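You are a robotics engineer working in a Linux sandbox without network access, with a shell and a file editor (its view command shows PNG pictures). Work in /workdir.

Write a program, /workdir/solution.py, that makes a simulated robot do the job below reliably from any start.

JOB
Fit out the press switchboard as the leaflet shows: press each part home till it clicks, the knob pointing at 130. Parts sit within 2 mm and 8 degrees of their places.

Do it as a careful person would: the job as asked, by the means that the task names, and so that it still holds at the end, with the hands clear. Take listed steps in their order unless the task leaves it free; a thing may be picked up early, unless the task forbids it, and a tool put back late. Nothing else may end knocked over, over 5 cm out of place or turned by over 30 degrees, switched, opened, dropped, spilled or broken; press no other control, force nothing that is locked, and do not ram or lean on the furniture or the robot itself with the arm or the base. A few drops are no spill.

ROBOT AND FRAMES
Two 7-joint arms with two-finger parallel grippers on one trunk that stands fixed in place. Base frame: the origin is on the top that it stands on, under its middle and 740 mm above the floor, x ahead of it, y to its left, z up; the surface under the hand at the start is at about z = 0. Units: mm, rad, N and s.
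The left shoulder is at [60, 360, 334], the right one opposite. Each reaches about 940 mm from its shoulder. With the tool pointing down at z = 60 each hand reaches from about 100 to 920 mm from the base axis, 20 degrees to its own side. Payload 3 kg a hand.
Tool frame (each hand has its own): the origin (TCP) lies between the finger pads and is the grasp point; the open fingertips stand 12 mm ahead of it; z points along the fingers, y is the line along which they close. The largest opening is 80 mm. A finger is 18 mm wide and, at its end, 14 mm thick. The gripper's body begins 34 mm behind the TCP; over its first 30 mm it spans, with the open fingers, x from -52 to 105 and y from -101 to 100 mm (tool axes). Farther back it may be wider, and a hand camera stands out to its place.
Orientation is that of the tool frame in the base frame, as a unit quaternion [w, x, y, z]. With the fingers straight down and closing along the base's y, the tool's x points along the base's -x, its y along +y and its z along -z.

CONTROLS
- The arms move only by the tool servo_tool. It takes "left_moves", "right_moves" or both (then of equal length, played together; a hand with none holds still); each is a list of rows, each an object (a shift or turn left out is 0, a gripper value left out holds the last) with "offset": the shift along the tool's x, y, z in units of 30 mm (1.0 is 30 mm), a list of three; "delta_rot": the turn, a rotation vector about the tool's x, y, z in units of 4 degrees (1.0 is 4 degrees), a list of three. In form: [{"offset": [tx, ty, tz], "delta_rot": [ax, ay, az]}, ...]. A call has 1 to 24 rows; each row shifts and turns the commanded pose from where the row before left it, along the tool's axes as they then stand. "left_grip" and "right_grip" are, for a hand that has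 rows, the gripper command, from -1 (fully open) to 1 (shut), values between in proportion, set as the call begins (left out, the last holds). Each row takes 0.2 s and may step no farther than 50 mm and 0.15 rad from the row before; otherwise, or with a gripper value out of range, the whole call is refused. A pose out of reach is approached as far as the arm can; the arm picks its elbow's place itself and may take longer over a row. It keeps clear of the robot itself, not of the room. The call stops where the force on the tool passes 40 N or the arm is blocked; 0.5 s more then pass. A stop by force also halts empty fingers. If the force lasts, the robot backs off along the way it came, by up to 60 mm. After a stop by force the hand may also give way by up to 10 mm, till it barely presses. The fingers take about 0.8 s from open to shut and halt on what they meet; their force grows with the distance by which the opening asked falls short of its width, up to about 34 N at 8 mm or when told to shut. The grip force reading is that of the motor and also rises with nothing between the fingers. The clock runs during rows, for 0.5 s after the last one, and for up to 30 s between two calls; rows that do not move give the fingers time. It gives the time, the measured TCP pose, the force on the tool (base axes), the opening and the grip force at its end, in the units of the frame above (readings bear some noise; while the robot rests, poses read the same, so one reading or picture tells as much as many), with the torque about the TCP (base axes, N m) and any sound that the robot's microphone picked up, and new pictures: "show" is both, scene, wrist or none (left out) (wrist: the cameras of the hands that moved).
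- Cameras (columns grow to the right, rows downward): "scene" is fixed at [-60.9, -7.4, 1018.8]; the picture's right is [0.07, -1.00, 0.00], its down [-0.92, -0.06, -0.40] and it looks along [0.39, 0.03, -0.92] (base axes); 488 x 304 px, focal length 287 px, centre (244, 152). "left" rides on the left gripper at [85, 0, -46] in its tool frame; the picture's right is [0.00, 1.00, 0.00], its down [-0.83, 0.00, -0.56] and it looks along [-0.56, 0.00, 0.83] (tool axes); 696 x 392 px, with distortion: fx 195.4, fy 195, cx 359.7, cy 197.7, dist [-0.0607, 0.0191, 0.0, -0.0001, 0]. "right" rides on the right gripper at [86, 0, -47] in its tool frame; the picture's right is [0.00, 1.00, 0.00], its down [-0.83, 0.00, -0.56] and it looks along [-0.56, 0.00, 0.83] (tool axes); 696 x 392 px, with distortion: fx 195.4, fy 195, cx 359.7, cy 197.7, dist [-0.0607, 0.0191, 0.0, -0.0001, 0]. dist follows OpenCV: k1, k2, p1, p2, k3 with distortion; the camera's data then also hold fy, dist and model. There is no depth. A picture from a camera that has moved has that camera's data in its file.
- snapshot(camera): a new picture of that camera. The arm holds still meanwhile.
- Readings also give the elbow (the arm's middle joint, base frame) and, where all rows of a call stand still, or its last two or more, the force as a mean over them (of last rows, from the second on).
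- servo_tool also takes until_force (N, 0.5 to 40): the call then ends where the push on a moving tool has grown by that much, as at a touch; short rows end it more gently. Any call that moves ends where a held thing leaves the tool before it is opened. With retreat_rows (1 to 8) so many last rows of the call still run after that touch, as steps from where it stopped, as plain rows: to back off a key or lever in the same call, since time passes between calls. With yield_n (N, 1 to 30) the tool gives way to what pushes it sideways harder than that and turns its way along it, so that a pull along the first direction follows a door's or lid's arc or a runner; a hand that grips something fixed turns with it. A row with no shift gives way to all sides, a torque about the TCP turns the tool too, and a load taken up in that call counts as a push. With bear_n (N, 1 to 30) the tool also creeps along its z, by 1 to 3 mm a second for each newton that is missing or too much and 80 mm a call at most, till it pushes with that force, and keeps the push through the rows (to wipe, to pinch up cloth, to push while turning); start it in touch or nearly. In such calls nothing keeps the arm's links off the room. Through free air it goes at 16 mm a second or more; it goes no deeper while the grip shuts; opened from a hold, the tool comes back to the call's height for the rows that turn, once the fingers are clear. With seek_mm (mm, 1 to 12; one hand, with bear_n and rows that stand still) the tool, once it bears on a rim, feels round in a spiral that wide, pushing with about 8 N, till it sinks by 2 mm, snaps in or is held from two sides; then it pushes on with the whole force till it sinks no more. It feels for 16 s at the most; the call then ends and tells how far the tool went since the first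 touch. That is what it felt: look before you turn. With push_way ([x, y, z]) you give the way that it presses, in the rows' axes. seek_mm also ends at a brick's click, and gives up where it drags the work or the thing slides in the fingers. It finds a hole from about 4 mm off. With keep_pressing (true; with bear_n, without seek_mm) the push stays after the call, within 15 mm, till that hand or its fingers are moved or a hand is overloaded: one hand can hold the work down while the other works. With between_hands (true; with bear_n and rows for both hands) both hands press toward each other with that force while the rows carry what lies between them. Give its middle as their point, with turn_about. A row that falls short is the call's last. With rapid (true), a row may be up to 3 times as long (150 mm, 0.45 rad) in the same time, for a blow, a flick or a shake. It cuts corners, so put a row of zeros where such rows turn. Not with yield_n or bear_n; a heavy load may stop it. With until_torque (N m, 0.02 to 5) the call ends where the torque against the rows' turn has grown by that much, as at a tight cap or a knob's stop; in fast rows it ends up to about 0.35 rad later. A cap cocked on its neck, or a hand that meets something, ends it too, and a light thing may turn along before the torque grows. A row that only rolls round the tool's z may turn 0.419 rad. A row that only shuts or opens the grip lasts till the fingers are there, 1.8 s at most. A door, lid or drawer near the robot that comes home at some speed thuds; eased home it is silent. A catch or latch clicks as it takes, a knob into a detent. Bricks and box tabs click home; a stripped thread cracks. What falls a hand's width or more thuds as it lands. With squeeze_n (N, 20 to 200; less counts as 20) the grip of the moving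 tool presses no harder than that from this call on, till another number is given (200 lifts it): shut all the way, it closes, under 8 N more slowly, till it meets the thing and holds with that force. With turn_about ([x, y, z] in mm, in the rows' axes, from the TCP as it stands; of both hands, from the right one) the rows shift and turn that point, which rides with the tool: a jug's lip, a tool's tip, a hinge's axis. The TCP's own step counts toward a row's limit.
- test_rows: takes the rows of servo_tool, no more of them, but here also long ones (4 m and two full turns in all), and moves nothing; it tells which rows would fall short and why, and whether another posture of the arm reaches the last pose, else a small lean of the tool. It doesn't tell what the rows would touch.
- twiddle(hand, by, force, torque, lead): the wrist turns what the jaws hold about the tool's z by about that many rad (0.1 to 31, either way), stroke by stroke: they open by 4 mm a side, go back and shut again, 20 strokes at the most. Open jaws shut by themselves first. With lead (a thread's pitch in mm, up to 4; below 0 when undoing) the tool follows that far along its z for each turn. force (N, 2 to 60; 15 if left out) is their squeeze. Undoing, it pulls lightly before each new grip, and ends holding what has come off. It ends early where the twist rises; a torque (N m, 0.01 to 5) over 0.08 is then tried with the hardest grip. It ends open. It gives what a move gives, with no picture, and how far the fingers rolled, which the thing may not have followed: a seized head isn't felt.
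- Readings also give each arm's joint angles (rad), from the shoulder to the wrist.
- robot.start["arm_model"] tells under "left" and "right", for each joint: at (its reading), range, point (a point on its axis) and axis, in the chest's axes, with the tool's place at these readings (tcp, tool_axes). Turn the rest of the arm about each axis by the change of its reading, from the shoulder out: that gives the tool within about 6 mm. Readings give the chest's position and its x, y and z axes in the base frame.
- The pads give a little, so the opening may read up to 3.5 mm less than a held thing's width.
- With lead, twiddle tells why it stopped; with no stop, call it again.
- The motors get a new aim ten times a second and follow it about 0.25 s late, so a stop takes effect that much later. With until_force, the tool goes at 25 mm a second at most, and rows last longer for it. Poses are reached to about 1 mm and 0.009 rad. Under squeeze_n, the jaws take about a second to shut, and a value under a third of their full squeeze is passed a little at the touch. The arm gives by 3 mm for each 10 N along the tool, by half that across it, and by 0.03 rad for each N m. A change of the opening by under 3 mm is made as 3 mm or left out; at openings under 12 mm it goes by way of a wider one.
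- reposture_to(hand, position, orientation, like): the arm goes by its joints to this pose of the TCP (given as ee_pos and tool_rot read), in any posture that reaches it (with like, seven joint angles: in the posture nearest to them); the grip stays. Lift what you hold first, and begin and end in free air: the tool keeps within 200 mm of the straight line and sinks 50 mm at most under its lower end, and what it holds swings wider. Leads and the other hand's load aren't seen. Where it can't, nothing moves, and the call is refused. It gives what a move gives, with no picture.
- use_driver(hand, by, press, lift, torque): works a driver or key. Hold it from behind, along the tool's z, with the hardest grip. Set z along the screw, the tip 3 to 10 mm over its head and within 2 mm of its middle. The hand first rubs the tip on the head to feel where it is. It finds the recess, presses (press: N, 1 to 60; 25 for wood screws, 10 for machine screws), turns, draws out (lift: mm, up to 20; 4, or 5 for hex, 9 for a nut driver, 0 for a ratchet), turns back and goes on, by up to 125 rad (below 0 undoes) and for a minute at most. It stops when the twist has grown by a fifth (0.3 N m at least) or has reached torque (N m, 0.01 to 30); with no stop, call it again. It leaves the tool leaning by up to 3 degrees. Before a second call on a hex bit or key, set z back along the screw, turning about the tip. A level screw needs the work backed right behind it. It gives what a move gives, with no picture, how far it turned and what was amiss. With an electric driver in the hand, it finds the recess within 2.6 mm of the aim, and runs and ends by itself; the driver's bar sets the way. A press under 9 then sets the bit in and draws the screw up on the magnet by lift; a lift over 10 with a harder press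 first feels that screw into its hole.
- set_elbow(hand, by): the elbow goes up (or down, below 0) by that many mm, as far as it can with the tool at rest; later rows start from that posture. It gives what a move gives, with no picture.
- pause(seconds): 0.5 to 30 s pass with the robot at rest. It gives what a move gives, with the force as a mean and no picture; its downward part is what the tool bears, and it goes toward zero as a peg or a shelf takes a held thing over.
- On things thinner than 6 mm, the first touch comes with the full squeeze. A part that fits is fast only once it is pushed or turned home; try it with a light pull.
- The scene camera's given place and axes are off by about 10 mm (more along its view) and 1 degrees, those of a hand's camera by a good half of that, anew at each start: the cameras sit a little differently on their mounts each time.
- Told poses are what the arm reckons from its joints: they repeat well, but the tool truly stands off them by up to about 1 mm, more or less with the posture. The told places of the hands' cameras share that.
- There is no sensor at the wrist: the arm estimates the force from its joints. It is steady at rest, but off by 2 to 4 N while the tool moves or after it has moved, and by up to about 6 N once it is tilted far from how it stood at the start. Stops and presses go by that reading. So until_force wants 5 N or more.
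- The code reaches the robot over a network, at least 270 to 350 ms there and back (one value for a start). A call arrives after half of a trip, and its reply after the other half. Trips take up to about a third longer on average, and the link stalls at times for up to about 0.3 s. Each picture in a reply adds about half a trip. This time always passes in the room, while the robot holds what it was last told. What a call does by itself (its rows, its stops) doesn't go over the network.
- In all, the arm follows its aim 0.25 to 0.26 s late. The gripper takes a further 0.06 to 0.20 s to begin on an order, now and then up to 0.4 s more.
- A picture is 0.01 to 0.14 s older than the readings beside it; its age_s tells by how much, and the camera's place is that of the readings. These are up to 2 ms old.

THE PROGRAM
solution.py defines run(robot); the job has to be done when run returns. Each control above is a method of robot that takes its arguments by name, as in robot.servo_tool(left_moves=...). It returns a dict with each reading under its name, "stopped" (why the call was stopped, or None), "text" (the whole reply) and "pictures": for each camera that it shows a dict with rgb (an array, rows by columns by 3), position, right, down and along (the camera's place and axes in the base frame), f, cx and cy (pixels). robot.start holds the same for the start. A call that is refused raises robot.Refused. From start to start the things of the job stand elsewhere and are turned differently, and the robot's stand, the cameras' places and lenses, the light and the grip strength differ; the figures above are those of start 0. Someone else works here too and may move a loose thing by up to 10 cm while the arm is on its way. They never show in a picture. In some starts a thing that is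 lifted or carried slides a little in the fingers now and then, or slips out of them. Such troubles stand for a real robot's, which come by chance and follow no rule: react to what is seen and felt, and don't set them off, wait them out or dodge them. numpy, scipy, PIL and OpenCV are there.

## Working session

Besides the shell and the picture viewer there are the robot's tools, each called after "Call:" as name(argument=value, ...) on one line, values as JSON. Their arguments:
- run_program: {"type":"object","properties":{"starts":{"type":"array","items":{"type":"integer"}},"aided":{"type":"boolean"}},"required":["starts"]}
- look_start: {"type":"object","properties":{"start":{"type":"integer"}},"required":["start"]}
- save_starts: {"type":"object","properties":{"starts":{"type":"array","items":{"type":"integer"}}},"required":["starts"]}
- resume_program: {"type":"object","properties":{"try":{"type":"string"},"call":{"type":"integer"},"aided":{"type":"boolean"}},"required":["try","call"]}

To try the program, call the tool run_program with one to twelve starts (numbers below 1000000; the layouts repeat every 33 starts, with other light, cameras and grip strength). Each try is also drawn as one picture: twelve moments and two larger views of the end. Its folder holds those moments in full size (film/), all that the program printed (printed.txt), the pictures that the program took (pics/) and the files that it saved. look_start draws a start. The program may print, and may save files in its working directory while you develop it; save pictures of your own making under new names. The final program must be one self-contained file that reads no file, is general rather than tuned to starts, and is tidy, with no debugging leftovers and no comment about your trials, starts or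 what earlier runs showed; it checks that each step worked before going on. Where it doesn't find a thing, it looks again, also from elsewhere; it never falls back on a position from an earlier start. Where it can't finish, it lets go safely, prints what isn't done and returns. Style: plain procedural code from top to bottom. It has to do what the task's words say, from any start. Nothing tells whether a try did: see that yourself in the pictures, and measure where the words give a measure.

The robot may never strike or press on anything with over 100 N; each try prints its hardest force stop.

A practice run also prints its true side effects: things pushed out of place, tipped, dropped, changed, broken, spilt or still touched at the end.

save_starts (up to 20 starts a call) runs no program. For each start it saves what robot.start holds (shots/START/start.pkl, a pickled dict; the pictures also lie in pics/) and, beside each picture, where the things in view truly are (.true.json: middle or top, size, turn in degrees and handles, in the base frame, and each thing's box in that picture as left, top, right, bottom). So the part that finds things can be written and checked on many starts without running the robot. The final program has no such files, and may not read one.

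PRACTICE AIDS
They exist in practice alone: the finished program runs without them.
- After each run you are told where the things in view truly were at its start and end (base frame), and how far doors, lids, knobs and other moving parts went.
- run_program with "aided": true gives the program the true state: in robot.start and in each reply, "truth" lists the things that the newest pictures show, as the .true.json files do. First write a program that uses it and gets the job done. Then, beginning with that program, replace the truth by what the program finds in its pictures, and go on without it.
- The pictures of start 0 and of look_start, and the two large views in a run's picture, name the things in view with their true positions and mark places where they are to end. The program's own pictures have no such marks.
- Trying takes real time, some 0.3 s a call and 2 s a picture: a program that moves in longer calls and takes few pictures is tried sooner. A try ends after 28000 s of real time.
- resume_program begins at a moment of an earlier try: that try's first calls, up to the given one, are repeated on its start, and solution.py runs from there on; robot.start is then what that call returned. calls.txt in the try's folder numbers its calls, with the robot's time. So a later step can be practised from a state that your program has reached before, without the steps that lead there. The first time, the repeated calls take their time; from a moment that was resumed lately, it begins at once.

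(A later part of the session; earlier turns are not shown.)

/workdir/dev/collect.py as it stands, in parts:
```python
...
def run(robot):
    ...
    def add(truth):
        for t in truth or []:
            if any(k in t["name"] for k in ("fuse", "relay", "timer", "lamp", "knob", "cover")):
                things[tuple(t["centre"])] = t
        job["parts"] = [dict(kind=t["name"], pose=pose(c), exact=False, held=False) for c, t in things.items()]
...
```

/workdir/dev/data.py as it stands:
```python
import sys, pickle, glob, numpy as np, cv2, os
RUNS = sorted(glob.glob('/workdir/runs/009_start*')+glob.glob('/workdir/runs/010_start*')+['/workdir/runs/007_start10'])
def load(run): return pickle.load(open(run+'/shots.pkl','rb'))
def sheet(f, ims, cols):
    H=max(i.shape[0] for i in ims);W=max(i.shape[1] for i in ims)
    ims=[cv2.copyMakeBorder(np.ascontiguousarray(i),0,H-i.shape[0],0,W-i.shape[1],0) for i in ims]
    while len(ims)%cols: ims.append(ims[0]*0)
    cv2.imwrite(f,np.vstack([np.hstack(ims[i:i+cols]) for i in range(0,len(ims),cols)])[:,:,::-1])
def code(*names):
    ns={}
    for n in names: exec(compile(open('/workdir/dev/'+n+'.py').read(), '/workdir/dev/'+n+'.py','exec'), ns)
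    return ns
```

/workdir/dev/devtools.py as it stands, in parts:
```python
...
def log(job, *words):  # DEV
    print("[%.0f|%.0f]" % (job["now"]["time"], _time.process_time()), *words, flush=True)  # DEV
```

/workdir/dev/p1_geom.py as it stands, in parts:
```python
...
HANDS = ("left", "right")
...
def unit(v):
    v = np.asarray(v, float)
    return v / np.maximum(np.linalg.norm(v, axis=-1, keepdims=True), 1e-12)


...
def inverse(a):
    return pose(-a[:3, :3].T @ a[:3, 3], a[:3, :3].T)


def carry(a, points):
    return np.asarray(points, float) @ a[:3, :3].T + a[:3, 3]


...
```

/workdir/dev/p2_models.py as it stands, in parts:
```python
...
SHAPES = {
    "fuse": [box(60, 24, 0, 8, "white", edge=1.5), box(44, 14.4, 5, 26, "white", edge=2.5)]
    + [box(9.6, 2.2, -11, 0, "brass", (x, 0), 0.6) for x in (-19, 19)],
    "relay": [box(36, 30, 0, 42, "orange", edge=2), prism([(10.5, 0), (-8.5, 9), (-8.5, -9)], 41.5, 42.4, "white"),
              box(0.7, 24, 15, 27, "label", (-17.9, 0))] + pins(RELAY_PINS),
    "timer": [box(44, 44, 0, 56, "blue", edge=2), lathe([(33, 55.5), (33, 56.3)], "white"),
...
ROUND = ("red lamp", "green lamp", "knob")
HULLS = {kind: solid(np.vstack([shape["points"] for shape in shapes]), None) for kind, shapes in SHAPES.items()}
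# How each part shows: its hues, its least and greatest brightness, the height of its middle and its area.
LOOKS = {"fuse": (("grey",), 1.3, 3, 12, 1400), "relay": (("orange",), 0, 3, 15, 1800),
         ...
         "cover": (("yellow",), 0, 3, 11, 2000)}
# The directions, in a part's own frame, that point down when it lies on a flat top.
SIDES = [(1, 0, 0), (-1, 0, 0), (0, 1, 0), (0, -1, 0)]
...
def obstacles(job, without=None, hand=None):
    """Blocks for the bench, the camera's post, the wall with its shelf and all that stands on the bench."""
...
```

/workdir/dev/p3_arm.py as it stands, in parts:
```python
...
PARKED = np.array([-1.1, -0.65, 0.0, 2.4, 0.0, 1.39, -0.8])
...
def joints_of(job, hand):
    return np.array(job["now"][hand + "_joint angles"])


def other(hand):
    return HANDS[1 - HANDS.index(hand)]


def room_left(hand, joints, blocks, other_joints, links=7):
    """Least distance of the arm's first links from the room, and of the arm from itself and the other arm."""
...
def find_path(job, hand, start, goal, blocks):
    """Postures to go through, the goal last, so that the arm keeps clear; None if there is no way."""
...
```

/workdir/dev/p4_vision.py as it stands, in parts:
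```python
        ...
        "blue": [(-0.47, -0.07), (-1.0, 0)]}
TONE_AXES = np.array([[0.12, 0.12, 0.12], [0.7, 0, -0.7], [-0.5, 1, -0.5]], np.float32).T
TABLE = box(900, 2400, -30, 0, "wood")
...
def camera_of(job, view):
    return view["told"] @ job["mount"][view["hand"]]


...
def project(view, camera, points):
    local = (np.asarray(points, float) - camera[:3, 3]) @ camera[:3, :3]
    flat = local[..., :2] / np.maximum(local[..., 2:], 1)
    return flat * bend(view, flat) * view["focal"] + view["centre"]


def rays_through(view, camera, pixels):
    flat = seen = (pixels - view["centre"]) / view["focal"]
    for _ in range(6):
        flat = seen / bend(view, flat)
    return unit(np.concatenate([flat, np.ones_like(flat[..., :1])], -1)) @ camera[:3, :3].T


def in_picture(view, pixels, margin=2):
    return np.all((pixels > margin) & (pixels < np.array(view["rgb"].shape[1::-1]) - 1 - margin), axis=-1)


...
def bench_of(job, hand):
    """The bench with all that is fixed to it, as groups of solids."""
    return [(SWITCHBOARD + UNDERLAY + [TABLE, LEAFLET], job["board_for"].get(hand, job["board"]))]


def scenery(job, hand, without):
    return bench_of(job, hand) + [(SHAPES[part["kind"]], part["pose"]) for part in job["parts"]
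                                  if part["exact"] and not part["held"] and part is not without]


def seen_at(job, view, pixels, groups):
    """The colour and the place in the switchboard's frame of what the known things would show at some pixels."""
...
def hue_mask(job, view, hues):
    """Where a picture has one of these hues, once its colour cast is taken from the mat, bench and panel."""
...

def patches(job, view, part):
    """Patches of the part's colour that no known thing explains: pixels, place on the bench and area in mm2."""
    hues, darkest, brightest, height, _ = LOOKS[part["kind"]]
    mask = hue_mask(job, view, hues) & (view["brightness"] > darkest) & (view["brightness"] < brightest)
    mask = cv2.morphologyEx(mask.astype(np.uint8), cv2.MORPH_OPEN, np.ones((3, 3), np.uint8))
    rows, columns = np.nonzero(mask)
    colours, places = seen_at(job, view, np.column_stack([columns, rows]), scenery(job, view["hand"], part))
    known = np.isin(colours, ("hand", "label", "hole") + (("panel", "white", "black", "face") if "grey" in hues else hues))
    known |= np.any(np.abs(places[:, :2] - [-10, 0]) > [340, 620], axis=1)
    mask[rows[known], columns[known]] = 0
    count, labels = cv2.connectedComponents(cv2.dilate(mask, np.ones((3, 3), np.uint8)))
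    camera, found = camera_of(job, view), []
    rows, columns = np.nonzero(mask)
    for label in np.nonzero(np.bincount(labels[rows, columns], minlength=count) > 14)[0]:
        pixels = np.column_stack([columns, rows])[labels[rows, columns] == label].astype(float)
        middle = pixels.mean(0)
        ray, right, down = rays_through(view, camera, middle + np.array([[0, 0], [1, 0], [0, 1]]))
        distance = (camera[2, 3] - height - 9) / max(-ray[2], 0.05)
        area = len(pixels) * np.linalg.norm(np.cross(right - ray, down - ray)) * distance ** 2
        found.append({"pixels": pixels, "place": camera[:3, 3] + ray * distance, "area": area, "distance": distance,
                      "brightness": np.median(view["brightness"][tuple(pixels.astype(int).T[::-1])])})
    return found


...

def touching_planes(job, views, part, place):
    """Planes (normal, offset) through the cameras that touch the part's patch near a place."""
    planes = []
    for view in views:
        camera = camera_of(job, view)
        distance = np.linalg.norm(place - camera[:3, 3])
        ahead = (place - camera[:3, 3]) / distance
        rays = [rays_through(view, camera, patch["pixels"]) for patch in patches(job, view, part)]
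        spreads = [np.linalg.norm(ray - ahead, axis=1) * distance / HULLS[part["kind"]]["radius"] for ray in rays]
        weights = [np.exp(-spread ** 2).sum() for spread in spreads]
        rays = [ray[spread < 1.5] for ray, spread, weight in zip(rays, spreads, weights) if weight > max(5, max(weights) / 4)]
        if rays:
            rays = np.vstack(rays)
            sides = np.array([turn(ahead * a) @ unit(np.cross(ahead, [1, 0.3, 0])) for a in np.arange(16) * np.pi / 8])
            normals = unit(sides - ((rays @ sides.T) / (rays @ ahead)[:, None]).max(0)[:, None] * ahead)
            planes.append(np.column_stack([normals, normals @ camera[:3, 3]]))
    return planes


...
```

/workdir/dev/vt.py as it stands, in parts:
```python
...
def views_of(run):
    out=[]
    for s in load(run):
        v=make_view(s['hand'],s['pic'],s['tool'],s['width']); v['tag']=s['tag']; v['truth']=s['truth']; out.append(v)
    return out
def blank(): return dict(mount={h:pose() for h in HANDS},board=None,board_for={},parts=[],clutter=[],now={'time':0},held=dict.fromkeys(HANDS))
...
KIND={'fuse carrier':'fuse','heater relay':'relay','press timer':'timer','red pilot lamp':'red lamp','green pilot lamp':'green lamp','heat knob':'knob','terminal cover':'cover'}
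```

```bash
cd /workdir && python3 - <<'E'
p='dev/p4_vision.py'; s=open(p).read()
a=s.index("def patches("); b=s.index("def touching_planes")
s=s[:a]+'''def patches(job, view, part, hues):
    """The pixels of each patch of some hues that no known thing explains."""
    darkest, brightest = {"fuse": (1.3, 3), "knob": (0, 1.7)}.get(part["kind"], (0, 3))
    mask = hue_mask(job, view, hues) & (view["brightness"] > darkest) & (view["brightness"] < brightest)
    mask = cv2.morphologyEx(mask.astype(np.uint8), cv2.MORPH_OPEN, np.ones((3, 3), np.uint8))
    pixels = np.argwhere(mask)[:, ::-1]
    colours, places = seen_at(job, view, pixels, scenery(job, view["hand"], part))
    known = np.isin(colours, ["hand", "label", *hues, *(colour for hue in hues for colour in TAKEN_FOR.get(hue, ()))])
    known |= np.any(np.abs(places[:, :2] - [-10, 0]) > [340, 620], axis=1)
    mask[pixels[known, 1], pixels[known, 0]] = 0
    pixels = pixels[~known]
    labels = cv2.connectedComponents(cv2.dilate(mask, np.ones((3, 3), np.uint8)))[1][pixels[:, 1], pixels[:, 0]]
    return [pixels[labels == label] for label in np.nonzero(np.bincount(labels) > 14)[0]]


def sightings(job, views, part):
    """Places where the views agree on something of the part's colour and size, each with a score, best first."""
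    hue, height, area = LOOKS[part["kind"]]
    found = []
    for number, view in enumerate(views):
        camera = camera_of(job, view)
        for pixels in patches(job, view, part, [hue]):
            ray, right, down = rays_through(view, camera, pixels.mean(0) + [[0, 0], [1, 0], [0, 1]])
            distance = (camera[2, 3] - height) / max(-ray[2], 0.05)
            misfit = np.log(len(pixels) * np.linalg.norm(np.cross(right - ray, down - ray)) * distance ** 2 / area) / 0.6
            filled = len(pixels) / (np.pi * cv2.minEnclosingCircle(pixels.astype(np.float32))[1] ** 2)
            quality = np.exp(-misfit ** 2 / 2) * min(1, filled / (0.6 if part["kind"] in ROUND else 0.3)) ** 2
            if hue == "grey":
                brightness = np.median(view["brightness"][pixels[:, 1], pixels[:, 0]])
                quality *= (brightness > 1.54) == (part["kind"] == "fuse")
            if quality > 0.1:
                found.append([*(camera[:3, 3] + ray * distance), quality, number])
            job.get("dev_areas", []).append((part["kind"], camera[:3, 3] + ray * distance, area * np.exp(misfit * 0.6), filled, np.median(view["brightness"][pixels[:, 1], pixels[:, 0]])))  # DEV
    found, places = np.array(found).reshape(-1, 5), []
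    for place in found[:, :3]:
        votes = np.zeros((len(views), 2))
        for number, view in enumerate(views):
            camera, own = camera_of(job, view), found[found[:, 4] == number]
            pixel = project(view, camera, place[None])
            weight = min(1, 300 / np.linalg.norm(place - camera[:3, 3])) ** 2 * (unit(camera[:3, 3] - place)[2])
            vote = (own[:, 3] * np.exp(-(np.linalg.norm(own[:, :3] - place, axis=1) / (12 + height)) ** 2)).max(initial=0)
            hidden = seen_at(job, view, pixel, bench_of(job, view["hand"]))[0][0] not in ("mat", "wood")
            votes[number] = vote, weight * (vote > 0.1 or (in_picture(view, pixel, 12)[0] and not hidden))
        places.append((votes[:, 0] @ votes[:, 1] / (votes[:, 1].sum() + 0.3), place))
    places.sort(key=lambda entry: -entry[0])
    return [(score, place) for k, (score, place) in enumerate(places)
            if all(np.linalg.norm(place - better) > 32 for _, better in places[:k])]


'''+s[b:]
s=s.replace('''        rays = [rays_through(view, camera, patch["pixels"]) for patch in patches(job, view, part)]''','''        hues = [LOOKS[part["kind"]][0]] + ["yellow"] * ("lamp" in part["kind"])
        rays = [rays_through(view, camera, pixels) for pixels in patches(job, view, part, hues)]''')
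s=s.replace('''TONE_AXES = ''','''TAKEN_FOR = {"grey": ("panel", "white", "black", "face", "hole", "brown"), "orange": ("brown",), "yellow": ("brass",)}
TONE_AXES = ''')
open(p,'w').write(s)
p='dev/p2_models.py'; s=open(p).read()
a=s.index("# How each part shows"); b=s.index("# The directions, in")
s=s[:a]+'''# How each part shows from afar: its hue, the height of its middle and its area.
LOOKS = {"fuse": ("grey", 21, 1400), "relay": ("orange", 25, 1800), "timer": ("blue", 34, 3000),
         "red lamp": ("red", 18, 400), "green lamp": ("green", 18, 400), "knob": ("grey", 17, 900),
         "cover": ("yellow", 23, 2000)}
'''+s[b:]
open(p,'w').write(s)
E
cat > tmp/g.py <<'E'
import sys; sys.path.insert(0,'/workdir/dev')
from vt import *
from multiprocessing import Pool
CAL=pickle.load(open('/workdir/tmp/cal.pkl','rb'))
def one(run):
    job=CAL[run]; V=[v for v in views_of(run) if not isinstance(v['tag'],tuple)]; out=run[-7:]; t=time.time()
    tr={}; job['dev_areas']=[]
    for v in V:
        for x in v['truth']:
            if x['name'] in KIND: tr.setdefault(KIND[x['name']],set()).add(tuple(x['centre']))
    for k in SHAPES:
        S=sightings(job,V,dict(kind=k)); out+=' |%s'%k[:3]
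        for w,p in S[:3 if k=='fuse' else 2]:
            d=min(np.linalg.norm(p[:2]-np.array(c[:2])) for c in tr[k])
            out+=' %.2f:%s'%(w,'ok%d'%d if d<25 else ','.join(map(str,carry(inverse(job['board']),p)[:2].round().astype(int))))
    return out+' %.1fs'%(time.time()-t),[a for a in job['dev_areas'] if a[2]>150 and min(np.linalg.norm(a[1][:2]-np.array(c[:2])) for c in tr[a[0]])<20]
if __name__=='__main__':
    A=[]
    for o,a in Pool(2).map(one,RUNS): print(o); A+=a
    for k in SHAPES: print(k,np.percentile([a[2:] for a in A if a[0]==k],[10,50,90],axis=0).T.round(2).tolist())
E
export OMP_NUM_THREADS=1 OPENBLAS_NUM_THREADS=1; python3 tmp/g.py
```

```text
start10 |fus 0.70:ok2 0.65:ok12 0.24:-246,123 |rel 0.57:ok11 |tim 0.51:ok7 |red 0.52:ok10 |gre 0.79:ok8 |kno 0.46:ok1 0.10:-247,73 |cov 0.76:ok1 2.3s
start21 |fus 0.70:ok6 0.65:ok2 0.16:283,-1 |rel 0.82:ok6 |tim 0.79:ok2 |red 0.47:ok7 |gre 0.79:ok6 0.01:155,516 |kno 0.45:ok0 0.24:-329,373 |cov 0.87:ok2 2.4s
_start5 |fus 0.65:ok4 0.63:ok1 0.20:276,174 |rel 0.65:ok3 |tim 0.37:ok14 |red 0.71:ok17 |gre 0.53:ok4 0.18:ok4 |kno 0.54:ok1 0.05:-299,419 |cov 0.87:ok1 2.8s
_start6 |fus 0.49:ok6 0.45:ok8 0.23:-284,-371 |rel 0.65:ok6 |tim 0.67:ok8 |red 0.81:ok7 |gre 0.82:ok8 0.01:159,516 |kno 0.44:ok2 0.24:10,206 |cov 0.85:ok4 3.1s
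start16 |fus 0.86:ok7 0.62:ok2 0.15:-243,82 |rel 0.86:ok6 |tim 0.89:ok12 |red 0.61:ok5 |gre 0.63:ok6 0.03:172,515 |kno 0.37:ok0 0.04:-139,268 |cov 0.59:ok2 0.16:ok5 2.0s
start17 |fus 0.70:ok4 0.57:ok6 0.34:272,14 |rel 0.80:ok5 |tim 0.61:-15,398 |red 0.67:ok6 |gre 0.65:ok8 |kno 0.48:ok2 0.08:-328,11 |cov 0.74:ok0 3.1s
start19 |fus 0.64:ok1 0.62:ok5 0.29:-285,-366 |rel 0.69:ok5 |tim 0.68:ok9 0.26:-44,334 |red 0.66:ok4 |gre 0.79:ok3 0.01:158,511 |kno 0.64:ok6 0.12:-321,-90 |cov 0.82:ok1 3.1s
_start2 |fus 0.84:ok3 0.68:ok5 0.23:265,35 |rel 0.86:ok10 |tim 0.34:ok4 0.17:85,413 |red 0.69:ok6 |gre 0.60:ok7 |kno 0.51:ok4 0.17:-153,194 |cov 0.78:ok3 2.1s
start22 |fus 0.78:ok3 0.58:ok1 0.07:-264,62 |rel 0.80:ok13 |tim 0.83:ok7 |red 0.17:ok10 |gre 0.78:ok8 |kno 0.38:ok3 0.09:-330,376 |cov 0.76:ok2 2.4s
start29 |fus 0.73:ok5 0.64:ok2 0.22:-283,-370 |rel 0.86:ok6 |tim 0.68:ok1 0.18:-13,418 |red 0.75:ok6 |gre 0.58:ok5 |kno 0.62:ok3 0.12:-321,-91 |cov 0.72:ok1 3.0s
start32 |fus 0.78:ok4 0.69:ok5 0.07:-266,585 |rel 0.73:ok7 |tim 0.21:ok4 |red 0.81:ok7 |gre 0.70:ok7 |kno 0.54:ok4 0.14:-301,375 |cov 0.87:ok2 2.5s
_start9 |fus 0.64:ok3 0.44:ok3 0.23:-284,-370 |rel 0.76:ok3 |tim 0.58:69,244 |red 0.57:ok5 |gre 0.71:ok8 |kno 0.54:ok2 0.10:-320,-85 |cov 0.91:ok1 2.9s
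fuse [[593.39, 1109.35, 1490.59], [0.31, 0.47, 0.57], [1.58, 1.72, 1.81]]
relay [[661.73, 1580.18, 1919.86], [0.4, 0.57, 0.76], [1.36, 1.47, 1.6]]
timer [[593.72, 2139.83, 2969.01], [0.37, 0.55, 0.68], [1.3, 1.45, 1.58]]
red lamp [[214.32, 330.86, 443.75], [0.46, 0.69, 0.86], [1.26, 1.38, 1.45]]
green lamp [[344.99, 425.44, 506.64], [0.38, 0.78, 0.86], [1.35, 1.43, 1.49]]
knob [[283.21, 451.85, 634.29], [0.4, 0.74, 0.89], [1.19, 1.32, 1.44]]
cover [[1340.75, 1915.34, 2060.0], [0.49, 0.6, 0.7], [1.44, 1.51, 1.56]]
```

```bash
cd /workdir && sed -i 's/21, 1400)/21, 1150)/; s/25, 1800)/25, 1650)/; s/34, 3000)/34, 2400)/; s/("red", 18, 400)/("red", 18, 350)/; s/17, 900)/17, 520)/; s/23, 2000)/23, 1900)/' dev/p2_models.py && cat > tmp/h.py <<'E'
import sys; sys.path.insert(0,'/workdir/dev')
from vt import *
CAL=pickle.load(open('/workdir/tmp/cal.pkl','rb'))
pal=np.array([(40,60,80),(110,80,50),(200,200,200),(255,0,255),(255,130,0),(255,255,0),(255,0,0),(0,255,0),(0,80,255)],np.uint8)
ims=[]
for name,h in (('start17','left'),('start32','right'),('start19','left'),('start22','right')):
    run=[r for r in RUNS if r.endswith(name)][0]; job=CAL[run]
    v=[v for v in views_of(run) if v['hand']==h and v['tag'] in ('survey','first')][0]
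    hue_mask(job,v,['mat']); ims+=[v['rgb'].astype(np.uint8),pal[v['hue']]]
sheet('/workdir/tmp/m.png',ims,2)
E
python3 tmp/h.py
```

```text
(no output)
```

View /workdir/tmp/m.png

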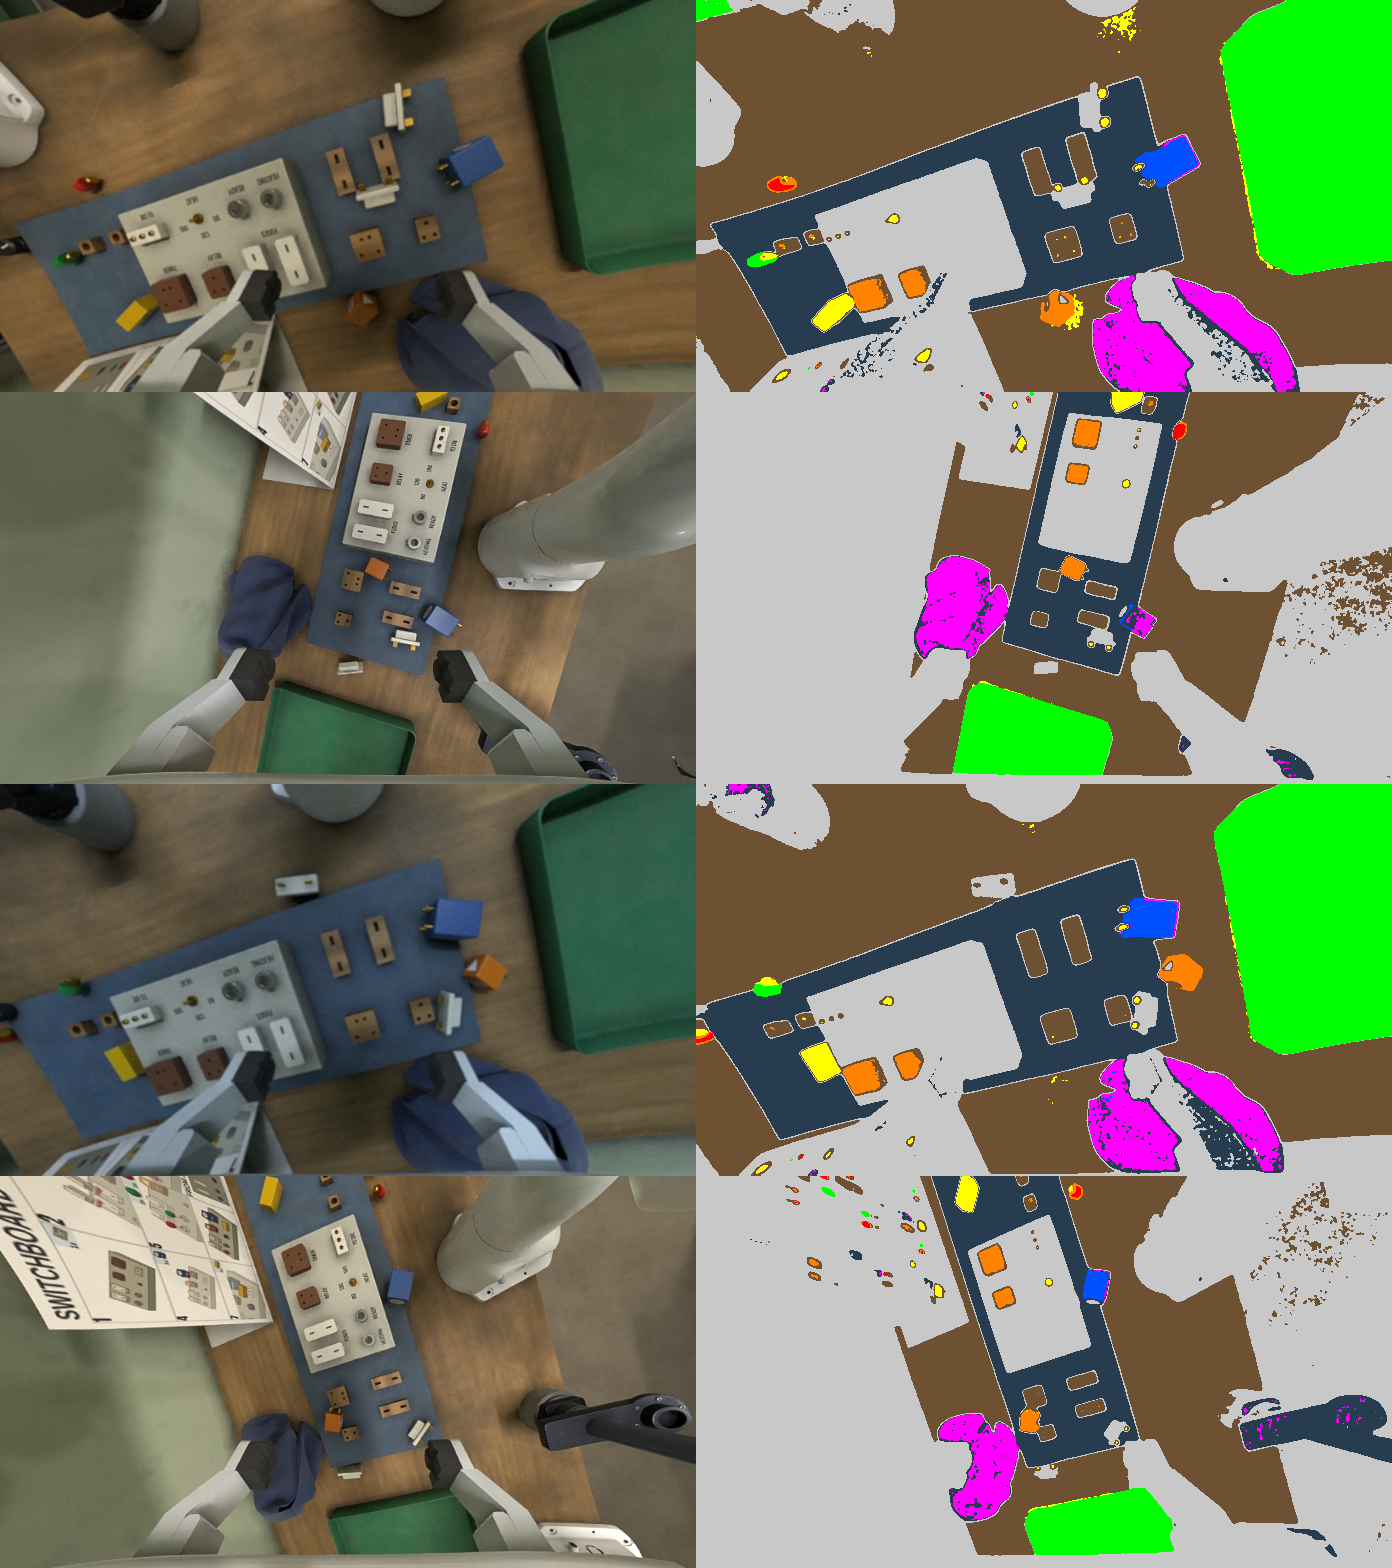

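```bash
cd /workdir && cat > tmp/i.py <<'E'
import sys; sys.path.insert(0,'/workdir/dev')
from vt import *
for s in range(33):
    st=pickle.load(open(f'/workdir/shots/{s}/start.pkl','rb')); job=blank(); job['now']=st
    bl=obstacles(job); o=''
    for h in HANDS:
        q=joints_of(job,h); r=room_left(h,q[None],bl,joints_of(job,other(h)))
        p=find_path(job,h,q,PARKED,bl)
        o+=' %s %s room %.0f self %.0f path %s'%(h[0],np.round(st[h+'_ee_pos']).astype(int),r[0][0],r[1][0],p and len(p))
    if s<8 or 'None' in o: print(s,o)
E
python3 tmp/i.py; python3 - <<'E'
import pickle
st=pickle.load(open('/workdir/shots/2/start.pkl','rb')); print([k for k in st]); print(st['arm_model']['left'] if 0 else '')
E
```

```text
0  l [645 196 338] room -42 self 244 path 2 r [ 526 -250  360] room 20 self 244 path 3
1  l [555  75 333] room -0 self 157 path 3 r [ 546 -308  302] room 17 self 157 path 2
2  l [585 -97 297] room 12 self 188 path None r [ 412 -445  338] room 48 self 188 path 2
3  l [537 349 318] room 23 self 204 path 2 r [623 -68 305] room -21 self 204 path 3
4  l [482 190 374] room 9 self 270 path 2 r [ 571 -314  303] room 12 self 270 path 3
5  l [556 -62 273] room -13 self 354 path 3 r [  69 -780  272] room 60 self 249 path 1
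6  l [484 334 294] room 45 self 168 path 2 r [538 -55 287] room 3 self 168 path 3
7  l [517  -6 351] room -7 self 271 path 3 r [ 435 -511  329] room 56 self 240 path 2
8  l [573 -95 335] room -4 self 353 path None r [  69 -780  240] room 60 self 249 path 1
16  l [ 549 -110  311] room 7 self 192 path None r [ 335 -417  360] room 31 self 128 path 2
30  l [ 584 -116  330] room 6 self 169 path None r [ 375 -392  360] room 27 self 160 path 2
['stopped', 'text', 'time', 'left_ee_pos', 'left_tool_rot', 'left_force', 'left_wrist_torque', 'left_gripper_width', 'left_grasp_force', 'left_joint angles', 'left_elbow', 'right_ee_pos', 'right_tool_rot', 'right_force', 'right_wrist_torque', 'right_gripper_width', 'right_grasp_force', 'right_joint angles', 'right_elbow', 'chest position', 'chest axes', 'pictures', 'arm_model']
```

```bash
cd /workdir && wc -l dev/*.py && cat dev/p1_geom.py dev/devtools.py
```

```text
   24 dev/base0.py
   57 dev/collect.py
   12 dev/data.py
    7 dev/devtools.py
   62 dev/g0.py
   17 dev/mont.py
   97 dev/p1_geom.py
  149 dev/p2_models.py
  290 dev/p3_arm.py
  407 dev/p4_vision.py
   47 dev/vt.py
   84 dev/x0.py
 1253 total
"""Fit out the press switchboard: two fuse carriers, relay, timer, two lamps, knob and cover.

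The hand cameras are calibrated on the switchboard. Then, in the leaflet's order, each part is located by
fitting its shape to pictures, taken in a grip that lets it be turned upright, measured again in the hand,
felt into its socket, pressed home and checked. A part that no grip can bring there is first laid down anew.
Lengths are in mm, angles in rad, poses are 4 x 4 matrices.
"""
import itertools

import cv2
import numpy as np
from scipy.spatial import ConvexHull, cKDTree
from scipy.spatial.transform import Rotation

HANDS = ("left", "right")
UP = np.array([0.0, 0.0, 1.0])


# ---------------------------------------------------------------- poses

def unit(v):
    v = np.asarray(v, float)
    return v / np.maximum(np.linalg.norm(v, axis=-1, keepdims=True), 1e-12)


def turn(vector):
    return Rotation.from_rotvec(vector).as_matrix()


def turn_vector(rot):
    return Rotation.from_matrix(rot).as_rotvec()


def about(axis, angle):
    """Turns about x (0), y (1) or z (2), for one angle or an array of them."""
    c, s = np.cos(angle), np.sin(angle)
    i, j = (axis + 1) % 3, (axis + 2) % 3
    rot = np.zeros(np.shape(angle) + (3, 3))
    rot[..., axis, axis] = 1
    rot[..., i, i], rot[..., i, j], rot[..., j, i], rot[..., j, j] = c, -s, s, c
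    return rot


def pose(position=(0, 0, 0), rot=None):
    out = np.eye(4)
    out[:3, 3] = position
    if rot is not None:
        out[:3, :3] = rot
    return out


def inverse(a):
    return pose(-a[:3, :3].T @ a[:3, 3], a[:3, :3].T)


def carry(a, points):
    return np.asarray(points, float) @ a[:3, :3].T + a[:3, 3]


def shifted(a, by):
    return pose(a[:3, 3] + by, a[:3, :3])


def gap(a, b):
    """Distance and angle between two poses."""
    return np.linalg.norm(a[:3, 3] - b[:3, 3]), np.linalg.norm(turn_vector(a[:3, :3].T @ b[:3, :3]))


def lattice(*axes):
    return np.array(list(itertools.product(*axes)), float)


def block(low, high, frame=None):
    """A box-shaped obstacle: its pose and half sizes."""
    low, high = np.array(low, float), np.array(high, float)
    middle = pose((low + high) / 2)
    return (middle if frame is None else frame @ middle), (high - low) / 2


def clearance(points, blocks, radii=0.0, far=60.0):
    """For point sets (..., n, 3), the least distance of each set from the blocks, up to far."""
    flat = points.reshape(-1, 3).astype(np.float32)
    reach = far + np.max(radii)
    least = np.full(len(flat), reach, np.float32)
    low, high = flat.min(0) - reach, flat.max(0) + reach
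    for frame, half in blocks:
        span = np.abs(frame[:3, :3]) @ half
        if np.any(frame[:3, 3] - span > high) or np.any(frame[:3, 3] + span < low):
            continue
        local = frame[:3, :3].T.astype(np.float32) @ flat.T
        local -= (frame[:3, 3] @ frame[:3, :3]).astype(np.float32)[:, None]
        over = np.abs(local) - half.astype(np.float32)[:, None]
        inside = np.minimum(over.max(0), 0)
        np.maximum(over, 0, out=over)
        np.minimum(least, np.sqrt((over * over).sum(0)) + inside, out=least)
    return np.minimum((least.reshape(points.shape[:-1]) - radii).min(-1), far)


import pickle, time as _time  # DEV


def log(job, *words):  # DEV
    print("[%.0f|%.0f]" % (job["now"]["time"], _time.process_time()), *words, flush=True)  # DEV
```

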